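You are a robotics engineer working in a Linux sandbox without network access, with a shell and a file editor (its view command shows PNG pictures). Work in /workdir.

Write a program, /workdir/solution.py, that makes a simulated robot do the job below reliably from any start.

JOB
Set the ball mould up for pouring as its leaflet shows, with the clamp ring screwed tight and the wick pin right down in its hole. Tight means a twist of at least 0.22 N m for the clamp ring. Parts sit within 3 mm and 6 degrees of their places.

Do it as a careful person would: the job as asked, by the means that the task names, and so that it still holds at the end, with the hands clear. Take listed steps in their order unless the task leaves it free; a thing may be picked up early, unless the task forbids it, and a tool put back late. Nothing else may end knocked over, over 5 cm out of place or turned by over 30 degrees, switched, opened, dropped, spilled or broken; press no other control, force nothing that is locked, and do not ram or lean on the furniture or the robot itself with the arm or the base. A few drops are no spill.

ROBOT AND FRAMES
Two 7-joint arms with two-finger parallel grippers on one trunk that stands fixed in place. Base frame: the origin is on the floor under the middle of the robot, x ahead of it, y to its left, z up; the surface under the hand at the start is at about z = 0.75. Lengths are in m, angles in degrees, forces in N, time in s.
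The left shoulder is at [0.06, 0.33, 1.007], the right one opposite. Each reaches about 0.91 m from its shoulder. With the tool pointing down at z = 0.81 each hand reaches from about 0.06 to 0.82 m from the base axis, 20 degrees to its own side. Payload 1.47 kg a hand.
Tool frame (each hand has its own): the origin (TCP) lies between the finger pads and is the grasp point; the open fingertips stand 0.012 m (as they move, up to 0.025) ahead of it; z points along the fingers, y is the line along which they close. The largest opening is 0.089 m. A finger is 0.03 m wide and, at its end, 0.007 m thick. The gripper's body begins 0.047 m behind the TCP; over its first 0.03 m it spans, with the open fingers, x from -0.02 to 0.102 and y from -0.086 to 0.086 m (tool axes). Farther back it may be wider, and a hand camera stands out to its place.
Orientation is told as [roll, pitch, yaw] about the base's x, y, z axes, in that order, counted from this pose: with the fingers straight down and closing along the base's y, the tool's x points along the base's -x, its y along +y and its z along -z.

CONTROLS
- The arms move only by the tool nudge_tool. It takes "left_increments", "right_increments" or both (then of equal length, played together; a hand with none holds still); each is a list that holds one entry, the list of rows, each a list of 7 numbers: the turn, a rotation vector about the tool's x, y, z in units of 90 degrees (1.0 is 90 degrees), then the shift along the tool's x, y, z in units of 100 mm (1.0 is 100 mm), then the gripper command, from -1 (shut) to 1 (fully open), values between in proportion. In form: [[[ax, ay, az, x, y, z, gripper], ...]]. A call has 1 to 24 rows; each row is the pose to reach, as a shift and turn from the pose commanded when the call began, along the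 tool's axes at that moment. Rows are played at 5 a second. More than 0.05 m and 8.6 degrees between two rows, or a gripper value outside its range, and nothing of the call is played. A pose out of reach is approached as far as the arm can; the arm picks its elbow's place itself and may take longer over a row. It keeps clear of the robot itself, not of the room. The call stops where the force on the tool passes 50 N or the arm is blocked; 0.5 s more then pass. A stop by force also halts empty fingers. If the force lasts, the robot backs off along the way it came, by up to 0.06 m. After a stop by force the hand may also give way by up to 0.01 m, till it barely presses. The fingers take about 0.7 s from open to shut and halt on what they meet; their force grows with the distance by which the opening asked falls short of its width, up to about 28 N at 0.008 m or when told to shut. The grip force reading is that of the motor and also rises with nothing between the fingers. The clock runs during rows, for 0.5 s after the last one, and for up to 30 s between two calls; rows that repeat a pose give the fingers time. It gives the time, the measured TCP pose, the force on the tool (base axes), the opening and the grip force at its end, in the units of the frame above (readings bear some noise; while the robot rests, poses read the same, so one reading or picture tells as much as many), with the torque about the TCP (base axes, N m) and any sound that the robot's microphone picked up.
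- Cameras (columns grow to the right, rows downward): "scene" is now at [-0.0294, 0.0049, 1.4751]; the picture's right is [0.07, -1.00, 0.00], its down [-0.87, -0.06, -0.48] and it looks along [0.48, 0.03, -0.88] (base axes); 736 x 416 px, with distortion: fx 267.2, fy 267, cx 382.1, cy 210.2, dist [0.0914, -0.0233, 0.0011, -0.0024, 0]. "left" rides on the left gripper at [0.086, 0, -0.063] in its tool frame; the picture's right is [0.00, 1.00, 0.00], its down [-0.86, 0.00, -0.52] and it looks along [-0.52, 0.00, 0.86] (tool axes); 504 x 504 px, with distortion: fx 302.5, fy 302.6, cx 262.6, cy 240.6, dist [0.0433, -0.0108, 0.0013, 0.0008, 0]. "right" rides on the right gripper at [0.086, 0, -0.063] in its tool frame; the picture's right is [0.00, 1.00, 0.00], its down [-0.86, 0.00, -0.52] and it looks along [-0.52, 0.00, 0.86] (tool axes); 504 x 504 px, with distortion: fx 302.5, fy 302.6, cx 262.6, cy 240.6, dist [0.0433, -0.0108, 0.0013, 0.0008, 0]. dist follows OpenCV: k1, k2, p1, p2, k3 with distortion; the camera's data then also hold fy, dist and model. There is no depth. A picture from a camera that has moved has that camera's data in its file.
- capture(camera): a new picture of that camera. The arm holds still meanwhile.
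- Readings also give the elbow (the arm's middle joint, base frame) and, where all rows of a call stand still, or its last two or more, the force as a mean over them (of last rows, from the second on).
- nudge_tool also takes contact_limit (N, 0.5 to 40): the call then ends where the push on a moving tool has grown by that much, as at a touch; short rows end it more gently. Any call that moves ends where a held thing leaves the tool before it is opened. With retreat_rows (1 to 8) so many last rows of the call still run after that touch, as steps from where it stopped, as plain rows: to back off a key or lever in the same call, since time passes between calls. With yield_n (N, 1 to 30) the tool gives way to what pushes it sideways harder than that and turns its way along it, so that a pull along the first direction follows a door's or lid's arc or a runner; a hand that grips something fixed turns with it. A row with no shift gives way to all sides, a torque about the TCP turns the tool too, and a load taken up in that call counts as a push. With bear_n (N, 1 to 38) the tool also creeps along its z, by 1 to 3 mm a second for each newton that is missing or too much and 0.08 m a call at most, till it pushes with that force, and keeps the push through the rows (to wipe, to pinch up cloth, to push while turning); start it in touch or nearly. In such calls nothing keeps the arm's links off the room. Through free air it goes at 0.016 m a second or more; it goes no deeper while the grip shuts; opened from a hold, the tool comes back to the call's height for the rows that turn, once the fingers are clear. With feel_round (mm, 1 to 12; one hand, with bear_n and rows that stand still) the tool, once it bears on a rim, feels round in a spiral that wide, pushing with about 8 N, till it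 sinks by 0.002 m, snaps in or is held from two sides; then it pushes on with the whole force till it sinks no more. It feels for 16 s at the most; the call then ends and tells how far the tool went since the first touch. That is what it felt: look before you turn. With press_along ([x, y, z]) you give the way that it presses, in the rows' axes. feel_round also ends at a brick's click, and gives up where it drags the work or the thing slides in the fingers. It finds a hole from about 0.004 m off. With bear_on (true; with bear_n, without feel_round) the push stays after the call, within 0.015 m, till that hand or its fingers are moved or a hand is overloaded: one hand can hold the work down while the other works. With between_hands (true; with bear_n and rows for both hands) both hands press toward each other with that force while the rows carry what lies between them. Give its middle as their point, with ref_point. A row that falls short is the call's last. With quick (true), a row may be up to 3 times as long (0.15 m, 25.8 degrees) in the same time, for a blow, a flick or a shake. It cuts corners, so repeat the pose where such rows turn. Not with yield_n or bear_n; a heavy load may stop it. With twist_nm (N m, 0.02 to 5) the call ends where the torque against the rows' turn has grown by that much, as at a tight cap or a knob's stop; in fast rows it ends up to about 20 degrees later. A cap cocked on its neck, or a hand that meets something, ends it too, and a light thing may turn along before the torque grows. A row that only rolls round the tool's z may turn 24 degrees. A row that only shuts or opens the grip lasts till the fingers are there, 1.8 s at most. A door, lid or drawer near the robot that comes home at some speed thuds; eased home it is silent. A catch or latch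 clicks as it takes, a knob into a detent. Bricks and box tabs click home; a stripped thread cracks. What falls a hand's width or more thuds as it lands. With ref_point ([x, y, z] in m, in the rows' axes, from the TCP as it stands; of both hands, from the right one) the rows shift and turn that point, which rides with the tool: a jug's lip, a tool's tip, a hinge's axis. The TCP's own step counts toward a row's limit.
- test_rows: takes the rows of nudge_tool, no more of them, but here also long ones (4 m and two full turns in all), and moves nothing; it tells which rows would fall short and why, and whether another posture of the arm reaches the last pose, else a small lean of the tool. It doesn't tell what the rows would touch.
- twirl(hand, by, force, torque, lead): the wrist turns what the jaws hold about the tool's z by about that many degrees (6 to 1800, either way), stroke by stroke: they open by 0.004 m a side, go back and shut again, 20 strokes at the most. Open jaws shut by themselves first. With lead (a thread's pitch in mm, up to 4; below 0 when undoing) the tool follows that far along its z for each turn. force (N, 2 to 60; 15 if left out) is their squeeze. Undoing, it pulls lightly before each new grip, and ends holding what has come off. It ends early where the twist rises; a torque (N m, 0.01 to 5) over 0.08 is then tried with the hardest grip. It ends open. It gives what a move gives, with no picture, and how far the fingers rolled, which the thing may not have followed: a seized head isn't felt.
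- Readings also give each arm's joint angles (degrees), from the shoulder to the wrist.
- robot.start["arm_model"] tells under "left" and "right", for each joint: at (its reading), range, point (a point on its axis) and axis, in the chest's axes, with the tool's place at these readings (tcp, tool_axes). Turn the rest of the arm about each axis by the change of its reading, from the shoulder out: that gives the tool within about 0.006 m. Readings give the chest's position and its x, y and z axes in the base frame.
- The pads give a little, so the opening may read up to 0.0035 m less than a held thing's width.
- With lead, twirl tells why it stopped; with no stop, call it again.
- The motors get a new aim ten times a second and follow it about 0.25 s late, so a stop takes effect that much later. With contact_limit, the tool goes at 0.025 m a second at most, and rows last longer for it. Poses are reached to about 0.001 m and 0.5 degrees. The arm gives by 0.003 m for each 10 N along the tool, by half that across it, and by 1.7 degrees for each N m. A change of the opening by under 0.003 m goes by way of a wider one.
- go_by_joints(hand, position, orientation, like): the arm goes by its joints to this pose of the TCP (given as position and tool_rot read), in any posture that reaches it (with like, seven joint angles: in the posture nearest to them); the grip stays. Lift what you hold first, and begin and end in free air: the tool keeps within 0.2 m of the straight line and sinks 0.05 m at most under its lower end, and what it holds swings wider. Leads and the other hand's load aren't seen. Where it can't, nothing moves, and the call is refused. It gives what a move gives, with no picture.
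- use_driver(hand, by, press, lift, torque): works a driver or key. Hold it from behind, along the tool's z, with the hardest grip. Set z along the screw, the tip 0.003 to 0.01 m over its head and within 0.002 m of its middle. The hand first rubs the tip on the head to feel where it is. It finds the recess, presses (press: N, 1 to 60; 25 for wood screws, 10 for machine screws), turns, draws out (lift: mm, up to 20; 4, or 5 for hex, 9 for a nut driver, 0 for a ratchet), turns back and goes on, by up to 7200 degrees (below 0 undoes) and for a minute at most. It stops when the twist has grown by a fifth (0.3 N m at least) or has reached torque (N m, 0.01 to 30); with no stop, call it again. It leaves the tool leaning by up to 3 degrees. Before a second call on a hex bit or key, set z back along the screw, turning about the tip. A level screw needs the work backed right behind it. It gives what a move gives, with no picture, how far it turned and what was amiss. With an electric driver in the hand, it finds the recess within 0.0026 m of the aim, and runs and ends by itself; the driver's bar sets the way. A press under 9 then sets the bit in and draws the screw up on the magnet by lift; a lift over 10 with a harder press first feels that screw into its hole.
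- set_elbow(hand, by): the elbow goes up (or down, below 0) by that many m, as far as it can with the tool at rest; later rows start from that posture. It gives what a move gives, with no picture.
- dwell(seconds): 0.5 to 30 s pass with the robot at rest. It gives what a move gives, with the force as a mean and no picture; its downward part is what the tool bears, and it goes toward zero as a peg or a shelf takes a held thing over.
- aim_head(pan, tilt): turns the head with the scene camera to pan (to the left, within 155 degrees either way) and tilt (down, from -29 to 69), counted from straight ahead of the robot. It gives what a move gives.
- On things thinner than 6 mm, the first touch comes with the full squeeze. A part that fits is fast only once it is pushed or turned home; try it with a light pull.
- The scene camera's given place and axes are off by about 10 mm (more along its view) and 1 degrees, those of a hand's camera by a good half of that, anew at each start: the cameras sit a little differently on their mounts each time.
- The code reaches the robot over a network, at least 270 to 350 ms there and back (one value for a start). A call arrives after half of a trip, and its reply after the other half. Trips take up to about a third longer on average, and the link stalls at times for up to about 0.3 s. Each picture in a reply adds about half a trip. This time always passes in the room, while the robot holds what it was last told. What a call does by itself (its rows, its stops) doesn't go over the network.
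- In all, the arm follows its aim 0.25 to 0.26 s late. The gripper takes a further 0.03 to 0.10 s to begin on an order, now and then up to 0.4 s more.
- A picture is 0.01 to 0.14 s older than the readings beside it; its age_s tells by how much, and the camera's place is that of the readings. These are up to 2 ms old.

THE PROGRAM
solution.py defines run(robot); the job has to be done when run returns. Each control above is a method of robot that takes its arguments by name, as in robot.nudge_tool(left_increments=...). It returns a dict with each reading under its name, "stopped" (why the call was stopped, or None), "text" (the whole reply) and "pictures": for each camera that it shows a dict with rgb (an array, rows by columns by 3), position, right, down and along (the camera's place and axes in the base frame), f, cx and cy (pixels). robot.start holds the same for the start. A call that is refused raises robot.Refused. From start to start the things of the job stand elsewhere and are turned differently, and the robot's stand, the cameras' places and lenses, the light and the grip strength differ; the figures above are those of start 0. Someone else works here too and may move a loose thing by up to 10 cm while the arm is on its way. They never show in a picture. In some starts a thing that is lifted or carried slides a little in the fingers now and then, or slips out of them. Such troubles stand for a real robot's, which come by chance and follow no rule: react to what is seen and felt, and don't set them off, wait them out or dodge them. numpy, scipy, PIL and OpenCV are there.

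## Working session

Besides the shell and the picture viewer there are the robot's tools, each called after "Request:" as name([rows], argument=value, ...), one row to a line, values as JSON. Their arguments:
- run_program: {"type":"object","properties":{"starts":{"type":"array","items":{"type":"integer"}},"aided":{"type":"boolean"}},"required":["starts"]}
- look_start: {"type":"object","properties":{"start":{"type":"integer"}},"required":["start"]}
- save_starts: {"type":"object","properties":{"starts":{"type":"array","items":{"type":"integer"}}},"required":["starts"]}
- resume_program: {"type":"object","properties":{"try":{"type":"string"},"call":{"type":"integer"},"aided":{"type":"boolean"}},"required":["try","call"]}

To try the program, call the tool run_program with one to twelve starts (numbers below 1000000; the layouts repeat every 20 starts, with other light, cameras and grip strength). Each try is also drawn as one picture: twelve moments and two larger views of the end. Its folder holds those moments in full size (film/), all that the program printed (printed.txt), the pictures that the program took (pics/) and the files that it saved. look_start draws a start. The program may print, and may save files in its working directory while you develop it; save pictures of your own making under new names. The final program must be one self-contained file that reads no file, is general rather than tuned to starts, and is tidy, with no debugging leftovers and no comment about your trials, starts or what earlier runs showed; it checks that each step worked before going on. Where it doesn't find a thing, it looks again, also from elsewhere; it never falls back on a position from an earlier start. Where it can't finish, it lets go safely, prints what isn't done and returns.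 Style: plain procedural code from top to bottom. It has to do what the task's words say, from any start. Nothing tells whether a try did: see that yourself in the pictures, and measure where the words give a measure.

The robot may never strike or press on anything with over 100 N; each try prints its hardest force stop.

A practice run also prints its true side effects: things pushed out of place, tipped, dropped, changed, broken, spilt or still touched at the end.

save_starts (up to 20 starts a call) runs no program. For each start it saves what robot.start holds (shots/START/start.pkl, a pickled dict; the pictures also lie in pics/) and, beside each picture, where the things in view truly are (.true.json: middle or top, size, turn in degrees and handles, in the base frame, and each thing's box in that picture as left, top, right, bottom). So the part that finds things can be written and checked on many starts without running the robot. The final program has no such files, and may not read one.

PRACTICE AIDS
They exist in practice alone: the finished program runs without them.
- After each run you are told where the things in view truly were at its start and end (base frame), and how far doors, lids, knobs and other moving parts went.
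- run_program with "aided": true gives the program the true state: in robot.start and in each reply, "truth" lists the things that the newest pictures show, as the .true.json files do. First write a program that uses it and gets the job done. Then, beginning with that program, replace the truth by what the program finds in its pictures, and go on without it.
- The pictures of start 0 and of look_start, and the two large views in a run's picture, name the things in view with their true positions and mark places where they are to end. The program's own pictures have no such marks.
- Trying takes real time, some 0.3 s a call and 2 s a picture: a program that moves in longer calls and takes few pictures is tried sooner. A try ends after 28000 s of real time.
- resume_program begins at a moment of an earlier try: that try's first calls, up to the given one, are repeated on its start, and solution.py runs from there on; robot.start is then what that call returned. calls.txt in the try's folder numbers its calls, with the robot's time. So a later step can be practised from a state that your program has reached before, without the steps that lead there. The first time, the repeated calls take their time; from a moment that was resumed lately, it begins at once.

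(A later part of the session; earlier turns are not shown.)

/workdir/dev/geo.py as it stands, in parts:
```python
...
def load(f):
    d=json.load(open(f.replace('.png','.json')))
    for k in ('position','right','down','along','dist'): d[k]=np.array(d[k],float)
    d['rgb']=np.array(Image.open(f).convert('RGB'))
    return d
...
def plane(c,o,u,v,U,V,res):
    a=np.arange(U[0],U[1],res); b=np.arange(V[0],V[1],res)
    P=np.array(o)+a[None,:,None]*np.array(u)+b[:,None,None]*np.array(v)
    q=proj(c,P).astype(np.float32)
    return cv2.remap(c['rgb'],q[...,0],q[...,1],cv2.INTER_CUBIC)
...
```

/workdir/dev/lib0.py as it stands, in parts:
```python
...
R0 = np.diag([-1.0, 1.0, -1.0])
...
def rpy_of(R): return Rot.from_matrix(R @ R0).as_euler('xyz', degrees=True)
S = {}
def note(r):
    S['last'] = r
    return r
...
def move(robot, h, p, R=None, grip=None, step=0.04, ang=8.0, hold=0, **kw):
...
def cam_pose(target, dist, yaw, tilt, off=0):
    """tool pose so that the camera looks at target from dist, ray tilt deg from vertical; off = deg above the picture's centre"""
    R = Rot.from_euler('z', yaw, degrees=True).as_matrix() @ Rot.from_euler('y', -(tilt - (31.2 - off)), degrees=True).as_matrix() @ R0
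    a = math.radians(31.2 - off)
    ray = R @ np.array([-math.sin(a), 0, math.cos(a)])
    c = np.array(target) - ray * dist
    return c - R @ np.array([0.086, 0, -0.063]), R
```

View /workdir/v/a.png

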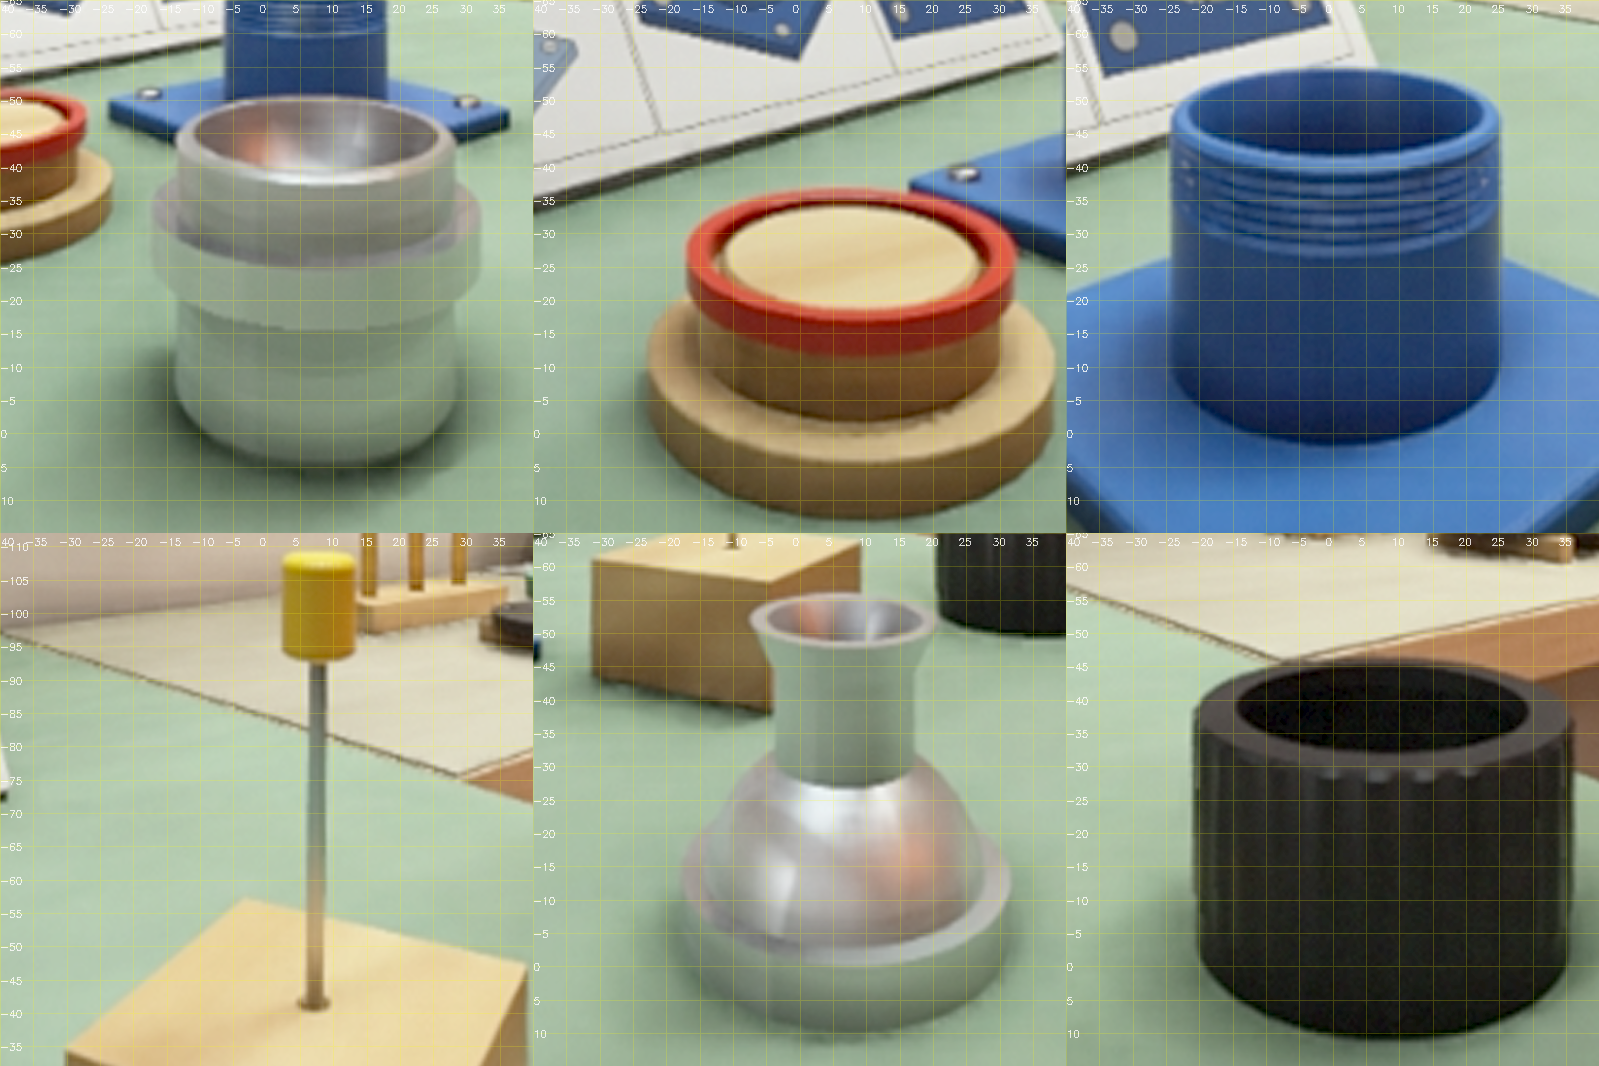

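View /workdir/v/b.png

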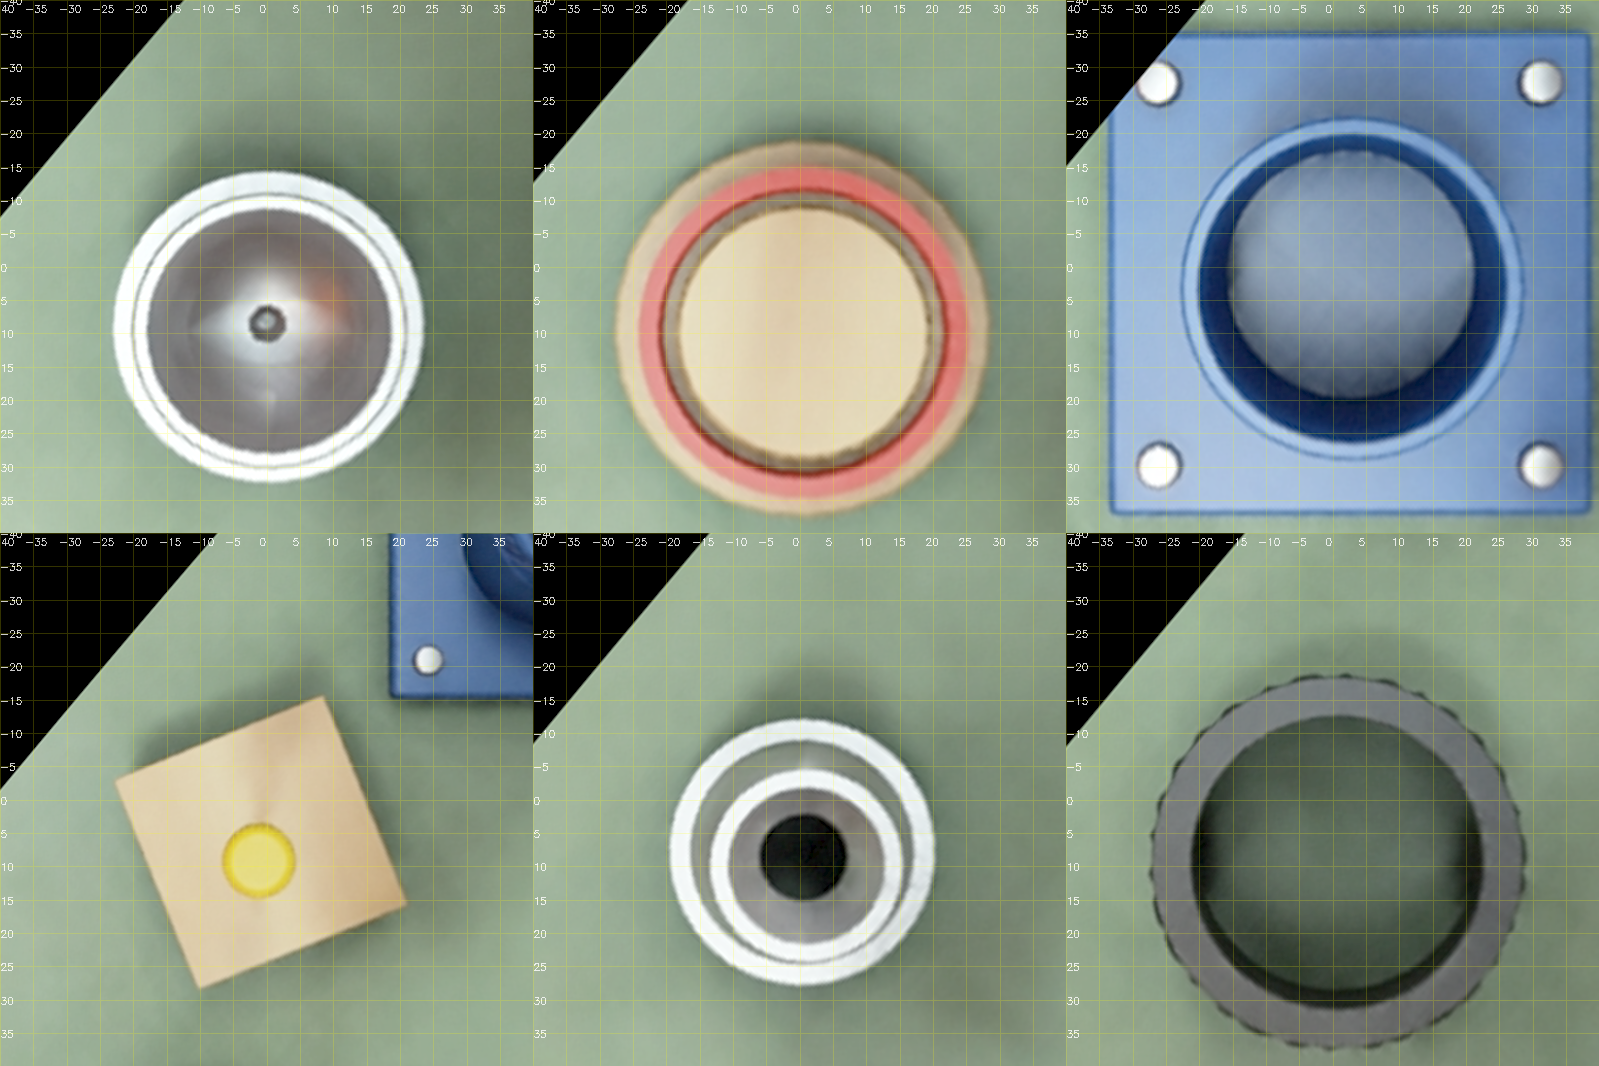

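View /workdir/v/scenes6.png

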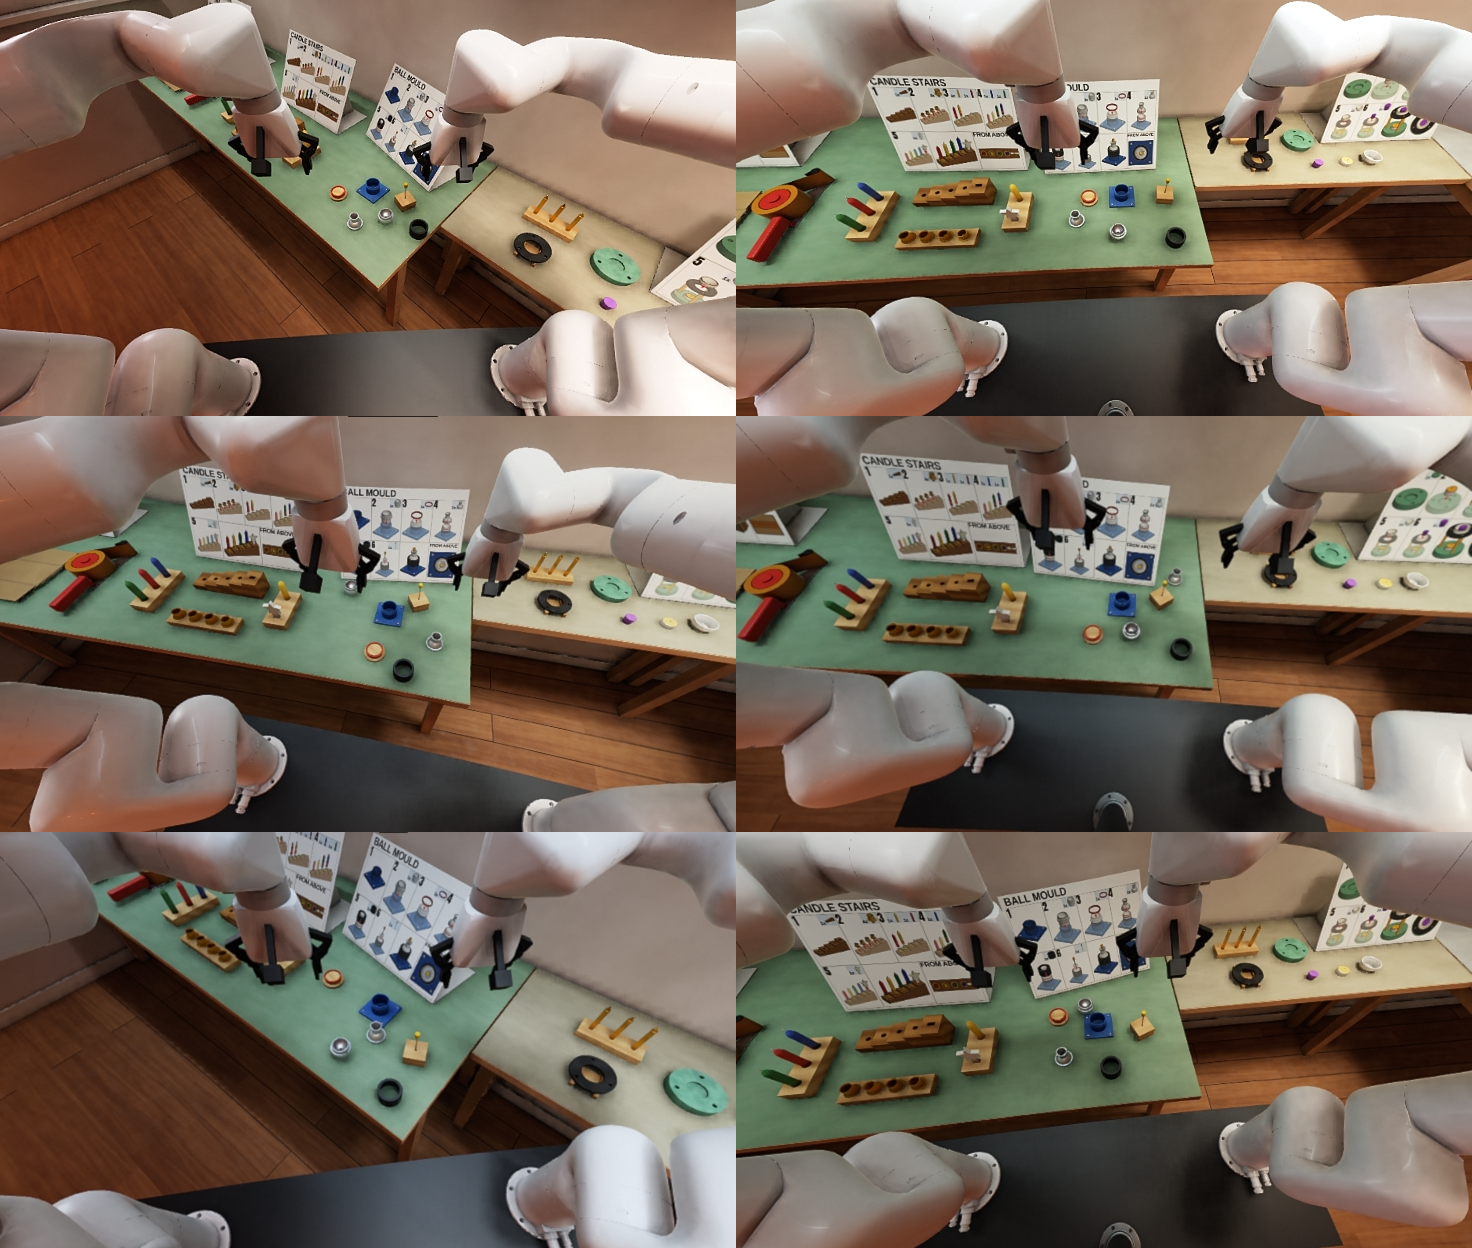

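View /workdir/v/scenes12.png

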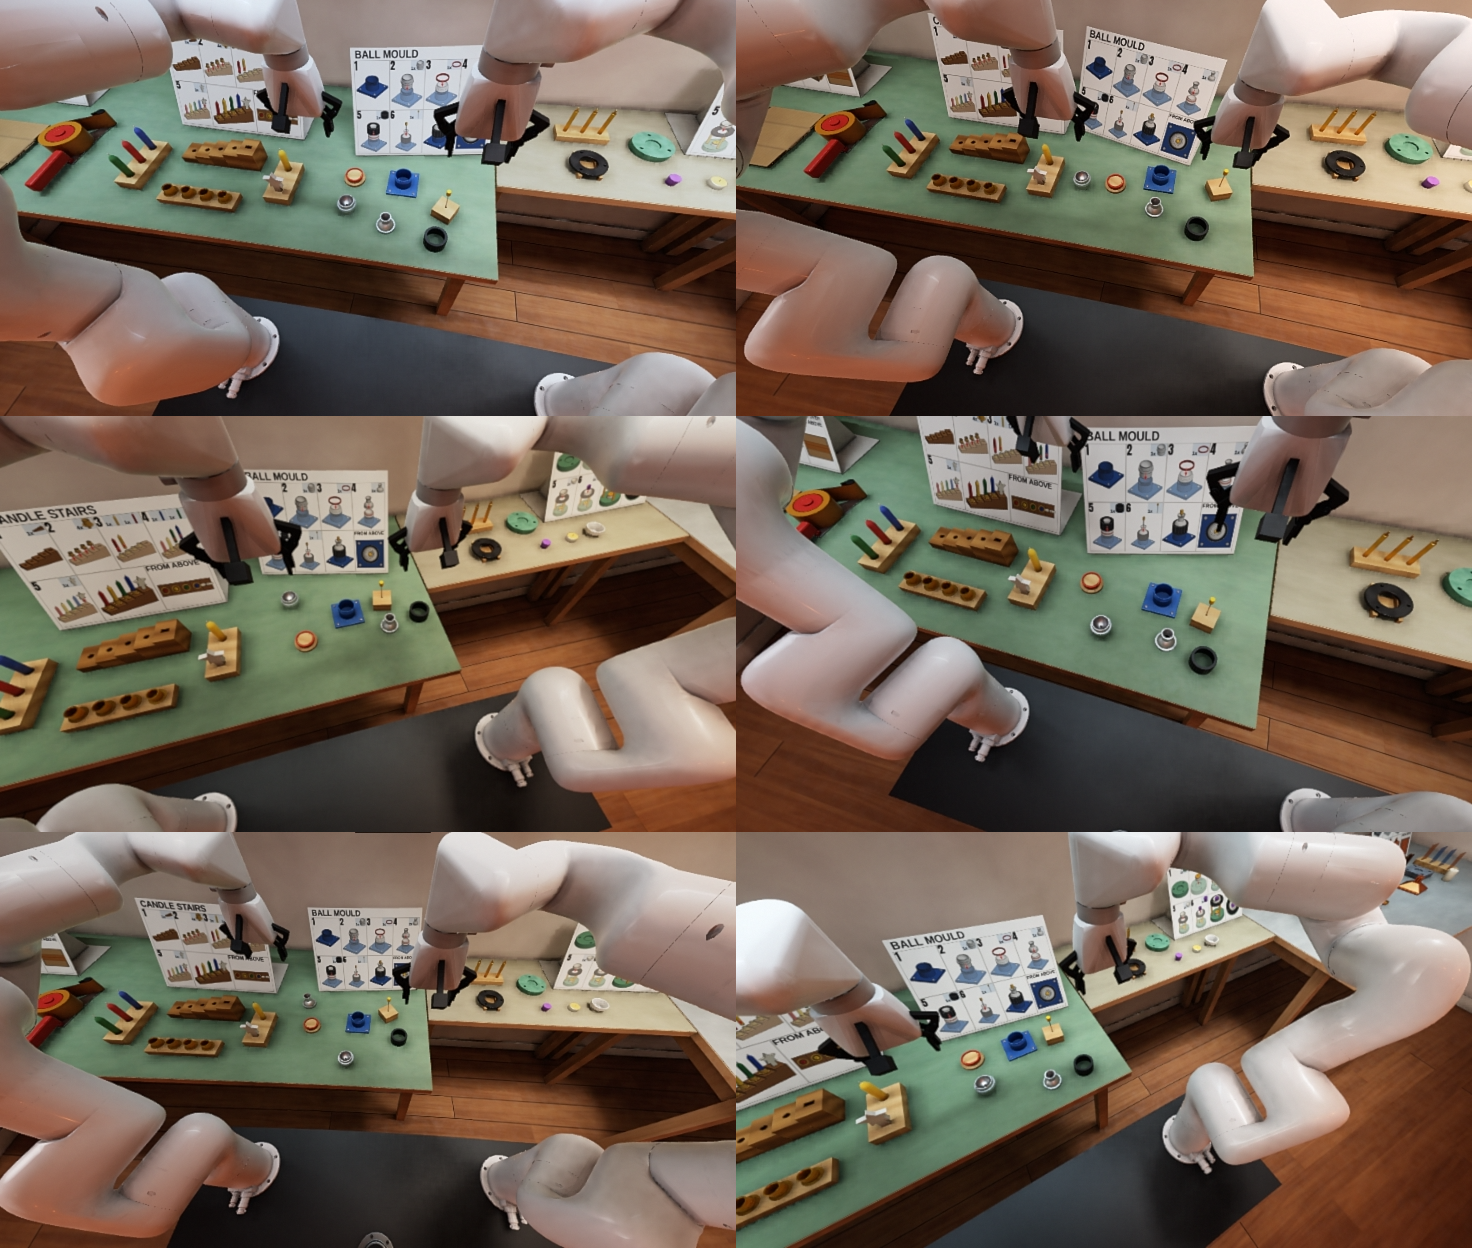

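```bash
cd /workdir/dev; cat > t1.py <<'EOF'
from geo import *
import pickle
def classes(rgb):
    im=cv2.GaussianBlur(rgb,(0,0),0.7).astype(np.float32)+4
    r,g,b=im[...,0],im[...,1],im[...,2]
    blue=(b>1.5*r)&(b>1.15*g)
    green=(g>1.08*r)&(g>1.08*b)
    return blue,green
out=[]
for i in range(20):
    d=pickle.load(open(f'../shots/{i}/start.pkl','rb'))
    c=d['pictures']['scene']
    res=0.003
    im=plane(c,(0,0,0.76),(0,-1,0),(-1,0,0),(-0.5,0.4),(-0.95,-0.15),res)
    blue,green=classes(im)
    n,lab,st,cen=cv2.connectedComponentsWithStats(blue.astype(np.uint8))
    best=None
    for k in range(1,n):
        a=st[k,4]*res*res
        if not 0.003<a<0.02: continue
        m=(lab==k).astype(np.uint8)
        ring=(cv2.dilate(m,np.ones((11,11),np.uint8))>0)&~(cv2.dilate(m,np.ones((5,5),np.uint8))>0)
        s=green[ring].mean()*min(a/0.007,1)
        if best is None or s>best[0]: best=(s,a,cen[k])
    x=0.95-best[2][1]*res; y=0.5-best[2][0]*res
    print(i,round(best[0],2),round(best[1],4),round(x,3),round(y,3))
    im=im.copy(); cv2.circle(im,tuple(int(v) for v in best[2]),3,(255,0,0),-1)
    out.append(im[:266,:300])
Image.fromarray(np.vstack([np.hstack(out[k:k+5]) for k in range(0,20,5)])).save('../v/a.png')
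EOF
python3 t1.py
```

```text
0 0.95 0.0085 0.471 0.019
1 1.0 0.0084 0.566 -0.029
2 1.0 0.0091 0.487 0.002
3 0.95 0.0086 0.472 0.118
4 1.0 0.0088 0.468 0.113
5 1.0 0.0078 0.526 -0.04
6 1.0 0.0084 0.669 -0.009
7 1.0 0.0079 0.5 -0.034
8 1.0 0.0083 0.534 0.117
9 1.0 0.0078 0.463 0.023
10 0.88 0.0089 0.577 -0.073
11 0.93 0.0082 0.449 0.01
12 0.98 0.0086 0.558 0.054
13 1.0 0.0082 0.558 0.01
14 1.0 0.0081 0.503 -0.041
15 1.0 0.0085 0.446 0.054
16 1.0 0.0087 0.571 0.129
17 1.0 0.0092 0.573 -0.007
18 0.88 0.0081 0.502 -0.052
19 1.0 0.0085 0.619 0.1
```

View /workdir/v/a.png

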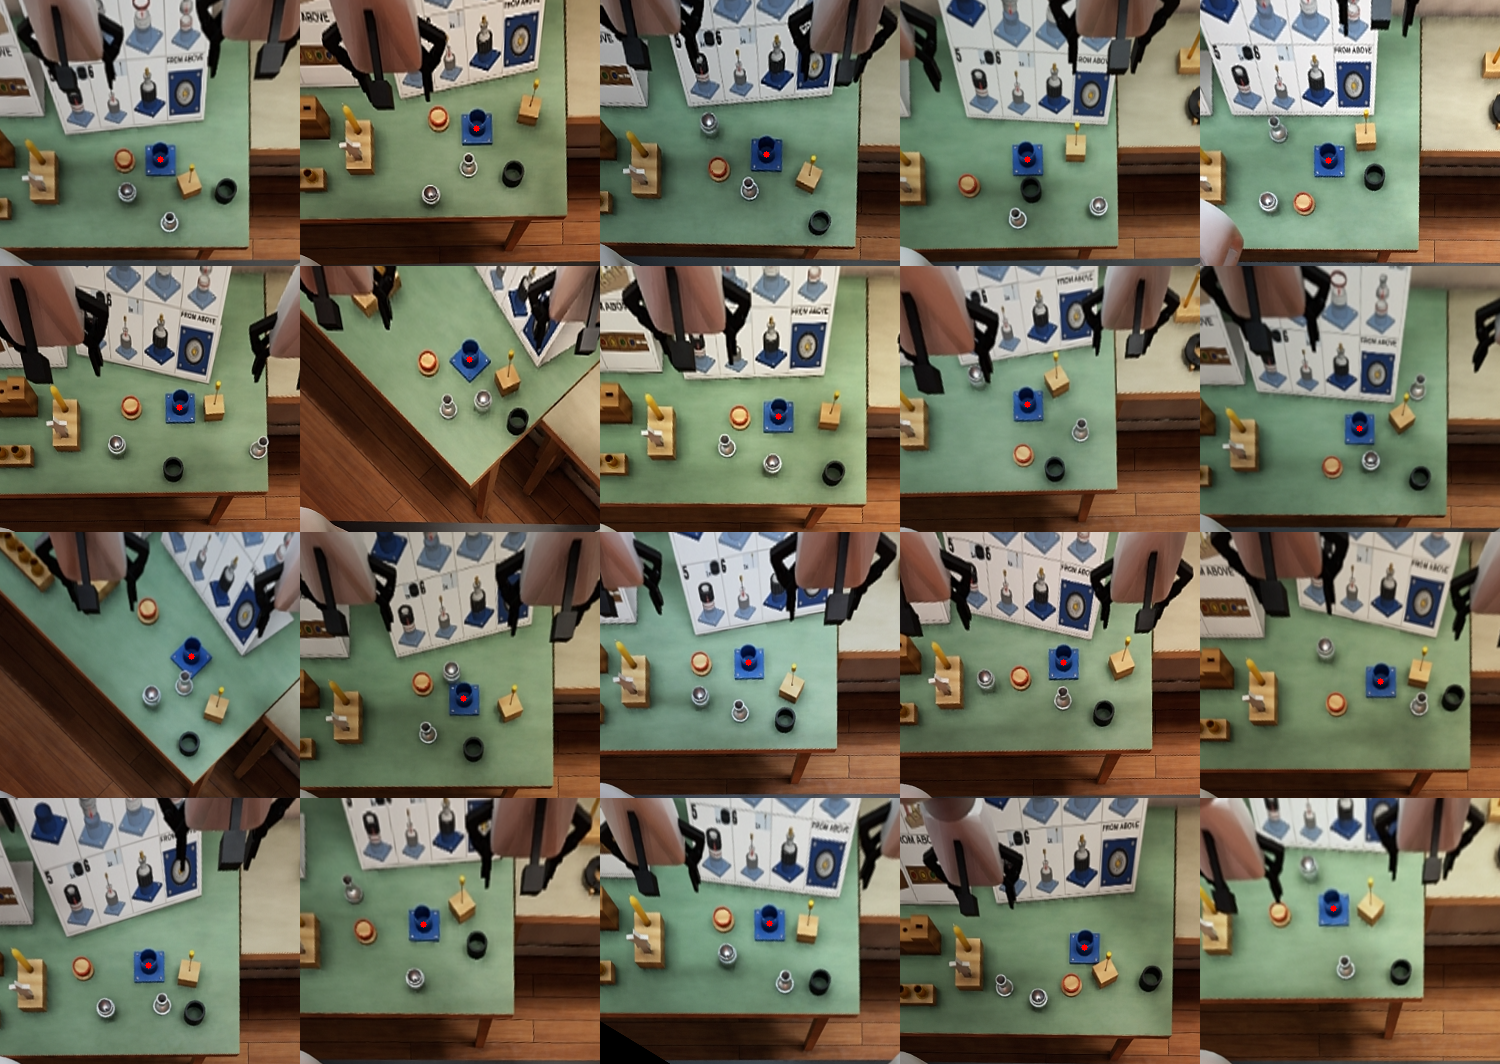

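```bash
cd /workdir; cat > dev/e3.py <<'EOF'
import pickle
def proj(c,P):
    Q=(np.asarray(P,float)-c['position'])
    z=Q@c['along']; x=Q@c['right']/z; y=Q@c['down']/z
    k1,k2,p1,p2,k3=c['dist']; r2=x*x+y*y; k=1+r2*(k1+r2*(k2+r2*k3))
    xd=x*k+2*p1*x*y+p2*(r2+2*x*x); yd=y*k+p1*(r2+2*y*y)+2*p2*x*y
    return np.stack([c['f']*xd+c['cx'],c['fy']*yd+c['cy']],-1)
def find_stand(c):
    res=0.003
    X,Y=np.meshgrid(np.arange(0.15,0.95,res),np.arange(-0.4,0.5,res),indexing='ij')
    q=proj(c,np.stack([X,Y,X*0+0.77],-1)).astype(np.float32)
    im=cv2.GaussianBlur(cv2.remap(c['rgb'],q[...,0],q[...,1],1),(0,0),0.7).astype(np.float32)+4
    r,g,b=im[...,0],im[...,1],im[...,2]
    blue=(b>1.5*r)&(b>1.15*g); green=(g>1.08*r)&(g>1.08*b)
    n,lab,st,cen=cv2.connectedComponentsWithStats(blue.astype(np.uint8))
    best=None
    for k in range(1,n):
        a=st[k,4]*res*res
        if not 0.003<a<0.02: continue
        m=(lab==k).astype(np.uint8)
        ring=(cv2.dilate(m,np.ones((11,11),np.uint8))>0)&~(cv2.dilate(m,np.ones((5,5),np.uint8))>0)
        s=green[ring].mean()*min(a/0.007,1)
        if best is None or s>best[0]: best=(s,X[m>0].mean(),Y[m>0].mean())
    return np.array([best[1],best[2],0.77])
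LOG=[]
def shot(robot,h,tag):
    r=note(robot.capture(camera=h))
    LOG.append(dict(tag=tag,hand=h,pic=r['pictures'][h],read={k:v for k,v in r.items() if k not in('pictures',)}))
def run(robot):
    note(robot.start)
    T={t['name']:np.array(t['centre']) for t in robot.start['truth']}
    PARK={'left':[0.28,0.42,1.1],'right':[0.28,-0.42,1.1]}
    for h in PARK: move(robot,h,PARK[h],R0)
    note(robot.aim_head(pan=3,tilt=55))
    shot(robot,'scene','head')
    st=find_stand(LOG[-1]['pic']); print('stand',st)
    for h,sg in (('left',1),('right',-1)):
        for yaw,tilt,dist,off in ((0,12,0.22,19),(-50*sg,31,0.24,0),(0,50,0.24,0),(55*sg,20,0.22,11),(100*sg,31,0.23,0)):
            p,R=cam_pose(st,dist,yaw,tilt,off)
            r=move(robot,h,p,R,hold=1); a=np.array(r[h+'_position'])-p; ar=r[h+'_tool_rot']
            r=note(robot.dwell(seconds=0.5)); b=np.array(r[h+'_position'])-p; br=r[h+'_tool_rot']
            shot(robot,h,'cal'); r=S['last']
            print(h,yaw,np.round(a*1e3,1),np.round(b*1e3,1),np.round((np.array(r[h+'_position'])-p)*1e3,1),ar,br,r[h+'_tool_rot'],np.round(rpy_of(R),1))
        for dx in (-0.02,-0.17):
            p,R=cam_pose(st+[dx,0.13*sg,0],0.33,0,0,14)
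            move(robot,h,p,R,hold=3); shot(robot,h,'survey')
        for n in ['lower mould half','mould seal','wick pin','upper mould half','clamp ring']:
            if (T[n][1]>0.0)!=(h=='left'): continue
            for dz,dx in ((0.91,0.05),(0.89,0.0)):
                move(robot,h,[T[n][0]+dx-0.02*(dx>0 and T[n][0]>st[0]),T[n][1],dz],R0,hold=3); shot(robot,h,n)
        move(robot,h,PARK[h],R0)
    pickle.dump(dict(log=LOG,truth=robot.start['truth'],stand=st),open('log.pkl','wb'))
EOF
cat dev/lib0.py dev/e3.py > solution.py
```

```text
(no output)
```

Request:
run_program(starts=[0,1,2,6,9,14], aided=true)

```text
start 0: the program crashed; ended at 8 s after 4 calls; force stops 0; side effects: none; picture: runs/004_start0/film.png
truly, at the start (base frame, m): lower mould half middle [0.351, 0.107, 0.77], turned 159.0 degrees; upper mould half middle [0.269, -0.016, 0.774], turned -138.0 degrees; mould seal middle [0.456, 0.119, 0.77], turned 80.0 degrees; wick pin middle [0.377, -0.073, 0.807], turned 112.0 degrees; clamp ring middle [0.359, -0.183, 0.767], turned -33.0 degrees; seal rest middle [0.456, 0.119, 0.761], turned 80.0 degrees; ball mould leaflet middle [0.655, 0.098, 0.883], turned -84.0 degrees; advent candle middle [0.44, 0.355, 0.808], turned 90.0 degrees; wooden star middle [0.36, 0.355, 0.808], turned -90.0 degrees; star block middle [0.4, 0.355, 0.765], turned -90.0 degrees; pin block middle [0.378, -0.074, 0.767], turned -68.0 degrees; candle cup middle [0.31, 0.492, 0.778], turned 90.0 degrees
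truly, at the end (base frame, m): lower mould half middle [0.351, 0.107, 0.77], turned 159.0 degrees; upper mould half middle [0.269, -0.016, 0.774], turned -138.0 degrees; mould seal middle [0.456, 0.119, 0.77], turned 80.0 degrees; wick pin middle [0.377, -0.073, 0.807], turned 112.0 degrees; clamp ring middle [0.359, -0.183, 0.767], turned -33.0 degrees; wooden star middle [0.36, 0.355, 0.808], turned -90.0 degrees; candle cup middle [0.31, 0.492, 0.778], turned 90.0 degrees; advent candle middle [0.44, 0.355, 0.808], turned 90.0 degrees; candle cup middle [0.31, 0.544, 0.778], turned 90.0 degrees; star block middle [0.4, 0.355, 0.765], turned -90.0 degrees; candle cup middle [0.31, 0.596, 0.778], turned 90.0 degrees; cup block middle [0.31, 0.57, 0.761], turned -90.0 degrees; stepped holder middle [0.47, 0.57, 0.786], turned -90.0 degrees; candle cup middle [0.31, 0.648, 0.778], turned 90.0 degrees
stand [0.4656641  0.01922026 0.77      ]
Traceback (most recent call last):
  File "solution.py", line 73, in run
    r=move(robot,h,p,R,hold=1); a=np.array(r[h+'_position'])-p; ar=r[h+'_tool_rot']
  File "solution.py", line 17, in move
    p0, Ra = pose(h)
             ~~~~^^^
  File "solution.py", line 12, in pose
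    return np.array(r[h + '_position'], float), rot_of(r[h + '_tool_rot'])
                    ~^^^^^^^^^^^^^^^^^
KeyError: 'left_position'

start 1: the program crashed; ended at 7 s after 4 calls; force stops 0; side effects: none; picture: runs/004_start1/film.png
truly, at the start (base frame, m): lower mould half middle [0.352, 0.097, 0.77], turned 75.0 degrees; upper mould half middle [0.443, -0.013, 0.774], turned -118.0 degrees; mould seal middle [0.587, 0.074, 0.77], turned 117.0 degrees; wick pin middle [0.6, -0.192, 0.807], turned 77.0 degrees; clamp ring middle [0.415, -0.143, 0.767], turned 167.0 degrees; pin block middle [0.601, -0.193, 0.767], turned -103.0 degrees; wooden star middle [0.46, 0.305, 0.808], turned -90.0 degrees; advent candle middle [0.54, 0.305, 0.808], turned 90.0 degrees; seal rest middle [0.587, 0.074, 0.761], turned 117.0 degrees; star block middle [0.5, 0.305, 0.765], turned -90.0 degrees; dish ring middle [0.71, -0.57, 0.768], turned -70.0 degrees; ring rest middle [0.71, -0.57, 0.757], turned -90.0 degrees; candle cup middle [0.41, 0.442, 0.778], turned 90.0 degrees
truly, at the end (base frame, m): lower mould half middle [0.352, 0.097, 0.77], turned 75.0 degrees; upper mould half middle [0.443, -0.013, 0.774], turned -118.0 degrees; mould seal middle [0.587, 0.074, 0.77], turned 117.0 degrees; wick pin middle [0.6, -0.192, 0.807], turned 77.0 degrees; clamp ring middle [0.415, -0.143, 0.767], turned 167.0 degrees; candle cup middle [0.41, 0.442, 0.778], turned 90.0 degrees; candle cup middle [0.41, 0.494, 0.778], turned 90.0 degrees; wooden star middle [0.46, 0.305, 0.808], turned -90.0 degrees; candle cup middle [0.41, 0.546, 0.778], turned 90.0 degrees; cup block middle [0.41, 0.52, 0.761], turned -90.0 degrees; candle cup middle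 [0.41, 0.598, 0.778], turned 90.0 degrees; advent candle middle [0.54, 0.305, 0.808], turned 90.0 degrees; star block middle [0.5, 0.305, 0.765], turned -90.0 degrees; stepped holder middle [0.57, 0.52, 0.786], turned -90.0 degrees
stand [ 0.55808834 -0.02847565  0.77      ]
Traceback (most recent call last):
  File "solution.py", line 73, in run
    r=move(robot,h,p,R,hold=1); a=np.array(r[h+'_position'])-p; ar=r[h+'_tool_rot']
  File "solution.py", line 17, in move
    p0, Ra = pose(h)
             ~~~~^^^
  File "solution.py", line 12, in pose
    return np.array(r[h + '_position'], float), rot_of(r[h + '_tool_rot'])
                    ~^^^^^^^^^^^^^^^^^
KeyError: 'left_position'

start 2: the program crashed; ended at 7 s after 4 calls; force stops 0; side effects: none; picture: runs/004_start2/film.png
truly, at the start (base frame, m): lower mould half middle [0.528, 0.172, 0.77], turned -151.0 degrees; upper mould half middle [0.354, 0.058, 0.774], turned -167.0 degrees; mould seal middle [0.413, 0.149, 0.77], turned 94.0 degrees; wick pin middle [0.387, -0.112, 0.807], turned 65.0 degrees; clamp ring middle [0.26, -0.146, 0.767], turned -100.0 degrees; pin block middle [0.388, -0.113, 0.767], turned -115.0 degrees; seal rest middle [0.413, 0.149, 0.761], turned 94.0 degrees; advent candle middle [0.44, 0.355, 0.808], turned 90.0 degrees; wooden star middle [0.36, 0.355, 0.808], turned -90.0 degrees; star block middle [0.4, 0.355, 0.765], turned -90.0 degrees; ball mould leaflet middle [0.711, 0.04, 0.883], turned -84.0 degrees; candle cup middle [0.31, 0.492, 0.778], turned 90.0 degrees
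truly, at the end (base frame, m): lower mould half middle [0.528, 0.172, 0.77], turned -151.0 degrees; upper mould half middle [0.354, 0.058, 0.774], turned -167.0 degrees; mould seal middle [0.413, 0.149, 0.77], turned 94.0 degrees; wick pin middle [0.387, -0.112, 0.807], turned 65.0 degrees; clamp ring middle [0.26, -0.146, 0.767], turned -100.0 degrees; wooden star middle [0.36, 0.355, 0.808], turned -90.0 degrees; candle cup middle [0.31, 0.492, 0.778], turned 90.0 degrees; advent candle middle [0.44, 0.355, 0.808], turned 90.0 degrees; candle cup middle [0.31, 0.544, 0.778], turned 90.0 degrees; star block middle [0.4, 0.355, 0.765], turned -90.0 degrees; candle cup middle [0.31, 0.596, 0.778], turned 90.0 degrees; cup block middle [0.31, 0.57, 0.761], turned -90.0 degrees; stepped holder middle [0.47, 0.57, 0.786], turned -90.0 degrees; candle cup middle [0.31, 0.648, 0.778], turned 90.0 degrees
stand [0.4775061  0.00571037 0.77      ]
Traceback (most recent call last):
  File "solution.py", line 73, in run
    r=move(robot,h,p,R,hold=1); a=np.array(r[h+'_position'])-p; ar=r[h+'_tool_rot']
  File "solution.py", line 17, in move
    p0, Ra = pose(h)
             ~~~~^^^
  File "solution.py", line 12, in pose
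    return np.array(r[h + '_position'], float), rot_of(r[h + '_tool_rot'])
                    ~^^^^^^^^^^^^^^^^^
KeyError: 'left_position'

start 6: the program crashed; ended at 7 s after 4 calls; force stops 0; side effects: none; picture: runs/004_start6/film.png
truly, at the start (base frame, m): lower mould half middle [0.513, -0.04, 0.77], turned 50.0 degrees; upper mould half middle [0.501, 0.063, 0.774], turned -129.0 degrees; mould seal middle [0.636, 0.126, 0.77], turned 66.0 degrees; wick pin middle [0.582, -0.111, 0.807], turned 25.0 degrees; clamp ring middle [0.461, -0.145, 0.767], turned -104.0 degrees; pin block middle [0.581, -0.112, 0.767], turned -155.0 degrees; seal rest middle [0.636, 0.126, 0.761], turned 66.0 degrees; dish ring middle [0.382, -0.481, 0.768], turned -115.0 degrees; ring rest middle [0.382, -0.481, 0.757], turned -135.0 degrees; warmer leg middle [0.509, -0.538, 0.81], turned 45.0 degrees
truly, at the end (base frame, m): lower mould half middle [0.513, -0.04, 0.77], turned 50.0 degrees; upper mould half middle [0.501, 0.063, 0.774], turned -129.0 degrees; mould seal middle [0.636, 0.126, 0.77], turned 66.0 degrees; wick pin middle [0.582, -0.111, 0.807], turned 25.0 degrees; clamp ring middle [0.461, -0.145, 0.767], turned -104.0 degrees; dish ring middle [0.382, -0.481, 0.768], turned -115.0 degrees; ring rest middle [0.382, -0.481, 0.757], turned -135.0 degrees; warmer leg middle [0.474, -0.573, 0.81], turned 45.0 degrees; warmer leg middle [0.509, -0.538, 0.81], turned 45.0 degrees; leg block middle [0.474, -0.573, 0.761], turned -135.0 degrees
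stand [ 0.65750056 -0.00676641  0.77      ]
Traceback (most recent call last):
  File "solution.py", line 73, in run
    r=move(robot,h,p,R,hold=1); a=np.array(r[h+'_position'])-p; ar=r[h+'_tool_rot']
  File "solution.py", line 17, in move
    p0, Ra = pose(h)
             ~~~~^^^
  File "solution.py", line 12, in pose
    return np.array(r[h + '_position'], float), rot_of(r[h + '_tool_rot'])
                    ~^^^^^^^^^^^^^^^^^
KeyError: 'left_position'

start 9: the program crashed; ended at 6 s after 4 calls; force stops 0; side effects: none; picture: runs/004_start9/film.png
truly, at the start (base frame, m): lower mould half middle [0.351, -0.023, 0.77], turned 32.0 degrees; upper mould half middle [0.576, -0.166, 0.774], turned 137.0 degrees; mould seal middle [0.341, 0.094, 0.77], turned 101.0 degrees; wick pin middle [0.482, -0.116, 0.807], turned 126.0 degrees; clamp ring middle [0.304, -0.171, 0.767], turned 57.0 degrees; pin block middle [0.483, -0.116, 0.767], turned -54.0 degrees; seal rest middle [0.341, 0.094, 0.761], turned 101.0 degrees; wooden star middle [0.36, 0.355, 0.808], turned -90.0 degrees; advent candle middle [0.44, 0.355, 0.808], turned 90.0 degrees; ball mould leaflet middle [0.653, 0.106, 0.883], turned -94.0 degrees; star block middle [0.4, 0.355, 0.765], turned -90.0 degrees
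truly, at the end (base frame, m): lower mould half middle [0.351, -0.023, 0.77], turned 32.0 degrees; upper mould half middle [0.576, -0.166, 0.774], turned 137.0 degrees; mould seal middle [0.341, 0.094, 0.77], turned 101.0 degrees; wick pin middle [0.482, -0.116, 0.807], turned 126.0 degrees; clamp ring middle [0.304, -0.171, 0.767], turned 57.0 degrees; wooden star middle [0.36, 0.355, 0.808], turned -90.0 degrees; candle cup middle [0.31, 0.492, 0.778], turned 90.0 degrees; advent candle middle [0.44, 0.355, 0.808], turned 90.0 degrees; candle cup middle [0.31, 0.544, 0.778], turned 90.0 degrees; star block middle [0.4, 0.355, 0.765], turned -90.0 degrees; candle cup middle [0.31, 0.596, 0.778], turned 90.0 degrees; cup block middle [0.31, 0.57, 0.761], turned -90.0 degrees; stepped holder middle [0.47, 0.57, 0.786], turned -90.0 degrees; candle cup middle [0.31, 0.648, 0.778], turned 90.0 degrees
stand [0.45765349 0.02271395 0.77      ]
Traceback (most recent call last):
  File "solution.py", line 73, in run
    r=move(robot,h,p,R,hold=1); a=np.array(r[h+'_position'])-p; ar=r[h+'_tool_rot']
  File "solution.py", line 17, in move
    p0, Ra = pose(h)
             ~~~~^^^
  File "solution.py", line 12, in pose
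    return np.array(r[h + '_position'], float), rot_of(r[h + '_tool_rot'])
                    ~^^^^^^^^^^^^^^^^^
KeyError: 'left_position'

start 14: the program crashed; ended at 7 s after 4 calls; force stops 0; side effects: none; picture: runs/004_start14/film.png
truly, at the start (base frame, m): lower mould half middle [0.589, 0.121, 0.77], turned -118.0 degrees; upper mould half middle [0.434, -0.154, 0.774], turned 125.0 degrees; mould seal middle [0.439, 0.093, 0.77], turned 60.0 degrees; wick pin middle [0.522, -0.152, 0.807], turned 78.0 degrees; clamp ring middle [0.453, -0.252, 0.767], turned -93.0 degrees; pin block middle [0.523, -0.153, 0.767], turned -102.0 degrees; seal rest middle [0.439, 0.093, 0.761], turned 60.0 degrees; wooden star middle [0.41, 0.305, 0.808], turned -90.0 degrees; advent candle middle [0.49, 0.305, 0.808], turned 90.0 degrees; star block middle [0.45, 0.305, 0.765], turned -90.0 degrees
truly, at the end (base frame, m): lower mould half middle [0.589, 0.121, 0.77], turned -118.0 degrees; upper mould half middle [0.434, -0.154, 0.774], turned 125.0 degrees; mould seal middle [0.439, 0.093, 0.77], turned 60.0 degrees; wick pin middle [0.522, -0.152, 0.807], turned 78.0 degrees; clamp ring middle [0.453, -0.252, 0.767], turned -93.0 degrees; candle cup middle [0.36, 0.442, 0.778], turned 90.0 degrees; wooden star middle [0.41, 0.305, 0.808], turned -90.0 degrees; candle cup middle [0.36, 0.494, 0.778], turned 90.0 degrees; candle cup middle [0.36, 0.546, 0.778], turned 90.0 degrees; cup block middle [0.36, 0.52, 0.761], turned -90.0 degrees; candle cup middle [0.36, 0.598, 0.778], turned 90.0 degrees; advent candle middle [0.49, 0.305, 0.808], turned 90.0 degrees; star block middle [0.45, 0.305, 0.765], turned -90.0 degrees; stepped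 holder middle [0.52, 0.52, 0.786], turned -90.0 degrees; advent candle middle [0.395, 0.735, 0.808], turned 90.0 degrees
stand [ 0.49583681 -0.043375    0.77      ]
Traceback (most recent call last):
  File "solution.py", line 73, in run
    r=move(robot,h,p,R,hold=1); a=np.array(r[h+'_position'])-p; ar=r[h+'_tool_rot']
  File "solution.py", line 17, in move
    p0, Ra = pose(h)
             ~~~~^^^
  File "solution.py", line 12, in pose
    return np.array(r[h + '_position'], float), rot_of(r[h + '_tool_rot'])
                    ~^^^^^^^^^^^^^^^^^
KeyError: 'left_position'
```

```bash
cd /workdir; ls runs runs/004*; cat runs/004*/printed.txt
```

```text
runs:
002_start0
003_start0
004_start0
004_start1
004_start14
004_start2
004_start6
004_start9

runs/004_start0:
calls.txt
film
film.png
pics
printed.txt
solution.py

runs/004_start1:
calls.txt
film
film.png
pics
printed.txt
solution.py

runs/004_start14:
calls.txt
film
film.png
pics
printed.txt
solution.py

runs/004_start2:
calls.txt
film
film.png
pics
printed.txt
solution.py

runs/004_start6:
calls.txt
film
film.png
pics
printed.txt
solution.py

runs/004_start9:
calls.txt
film
film.png
pics
printed.txt
solution.py
stand [0.4656641  0.01922026 0.77      ]
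Traceback (most recent call last):
  File "solution.py", line 73, in run
    r=move(robot,h,p,R,hold=1); a=np.array(r[h+'_position'])-p; ar=r[h+'_tool_rot']
  File "solution.py", line 17, in move
    p0, Ra = pose(h)
             ~~~~^^^
  File "solution.py", line 12, in pose
    return np.array(r[h + '_position'], float), rot_of(r[h + '_tool_rot'])
                    ~^^^^^^^^^^^^^^^^^
KeyError: 'left_position'
stand [ 0.55808834 -0.02847565  0.77      ]
Traceback (most recent call last):
  File "solution.py", line 73, in run
    r=move(robot,h,p,R,hold=1); a=np.array(r[h+'_position'])-p; ar=r[h+'_tool_rot']
  File "solution.py", line 17, in move
    p0, Ra = pose(h)
             ~~~~^^^
  File "solution.py", line 12, in pose
    return np.array(r[h + '_position'], float), rot_of(r[h + '_tool_rot'])
                    ~^^^^^^^^^^^^^^^^^
KeyError: 'left_position'
stand [ 0.49583681 -0.043375    0.77      ]
Traceback (most recent call last):
  File "solution.py", line 73, in run
    r=move(robot,h,p,R,hold=1); a=np.array(r[h+'_position'])-p; ar=r[h+'_tool_rot']
  File "solution.py", line 17, in move
    p0, Ra = pose(h)
             ~~~~^^^
  File "solution.py", line 12, in pose
    return np.array(r[h + '_position'], float), rot_of(r[h + '_tool_rot'])
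                    ~^^^^^^^^^^^^^^^^^
KeyError: 'left_position'
stand [0.4775061  0.00571037 0.77      ]
Traceback (most recent call last):
  File "solution.py", line 73, in run
    r=move(robot,h,p,R,hold=1); a=np.array(r[h+'_position'])-p; ar=r[h+'_tool_rot']
  File "solution.py", line 17, in move
    p0, Ra = pose(h)
             ~~~~^^^
  File "solution.py", line 12, in pose
    return np.array(r[h + '_position'], float), rot_of(r[h + '_tool_rot'])
                    ~^^^^^^^^^^^^^^^^^
KeyError: 'left_position'
stand [ 0.65750056 -0.00676641  0.77      ]
Traceback (most recent call last):
  File "solution.py", line 73, in run
    r=move(robot,h,p,R,hold=1); a=np.array(r[h+'_position'])-p; ar=r[h+'_tool_rot']
  File "solution.py", line 17, in move
    p0, Ra = pose(h)
             ~~~~^^^
  File "solution.py", line 12, in pose
    return np.array(r[h + '_position'], float), rot_of(r[h + '_tool_rot'])
                    ~^^^^^^^^^^^^^^^^^
KeyError: 'left_position'
stand [0.45765349 0.02271395 0.77      ]
Traceback (most recent call last):
  File "solution.py", line 73, in run
    r=move(robot,h,p,R,hold=1); a=np.array(r[h+'_position'])-p; ar=r[h+'_tool_rot']
  File "solution.py", line 17, in move
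    p0, Ra = pose(h)
             ~~~~^^^
  File "solution.py", line 12, in pose
    return np.array(r[h + '_position'], float), rot_of(r[h + '_tool_rot'])
                    ~^^^^^^^^^^^^^^^^^
KeyError: 'left_position'
```

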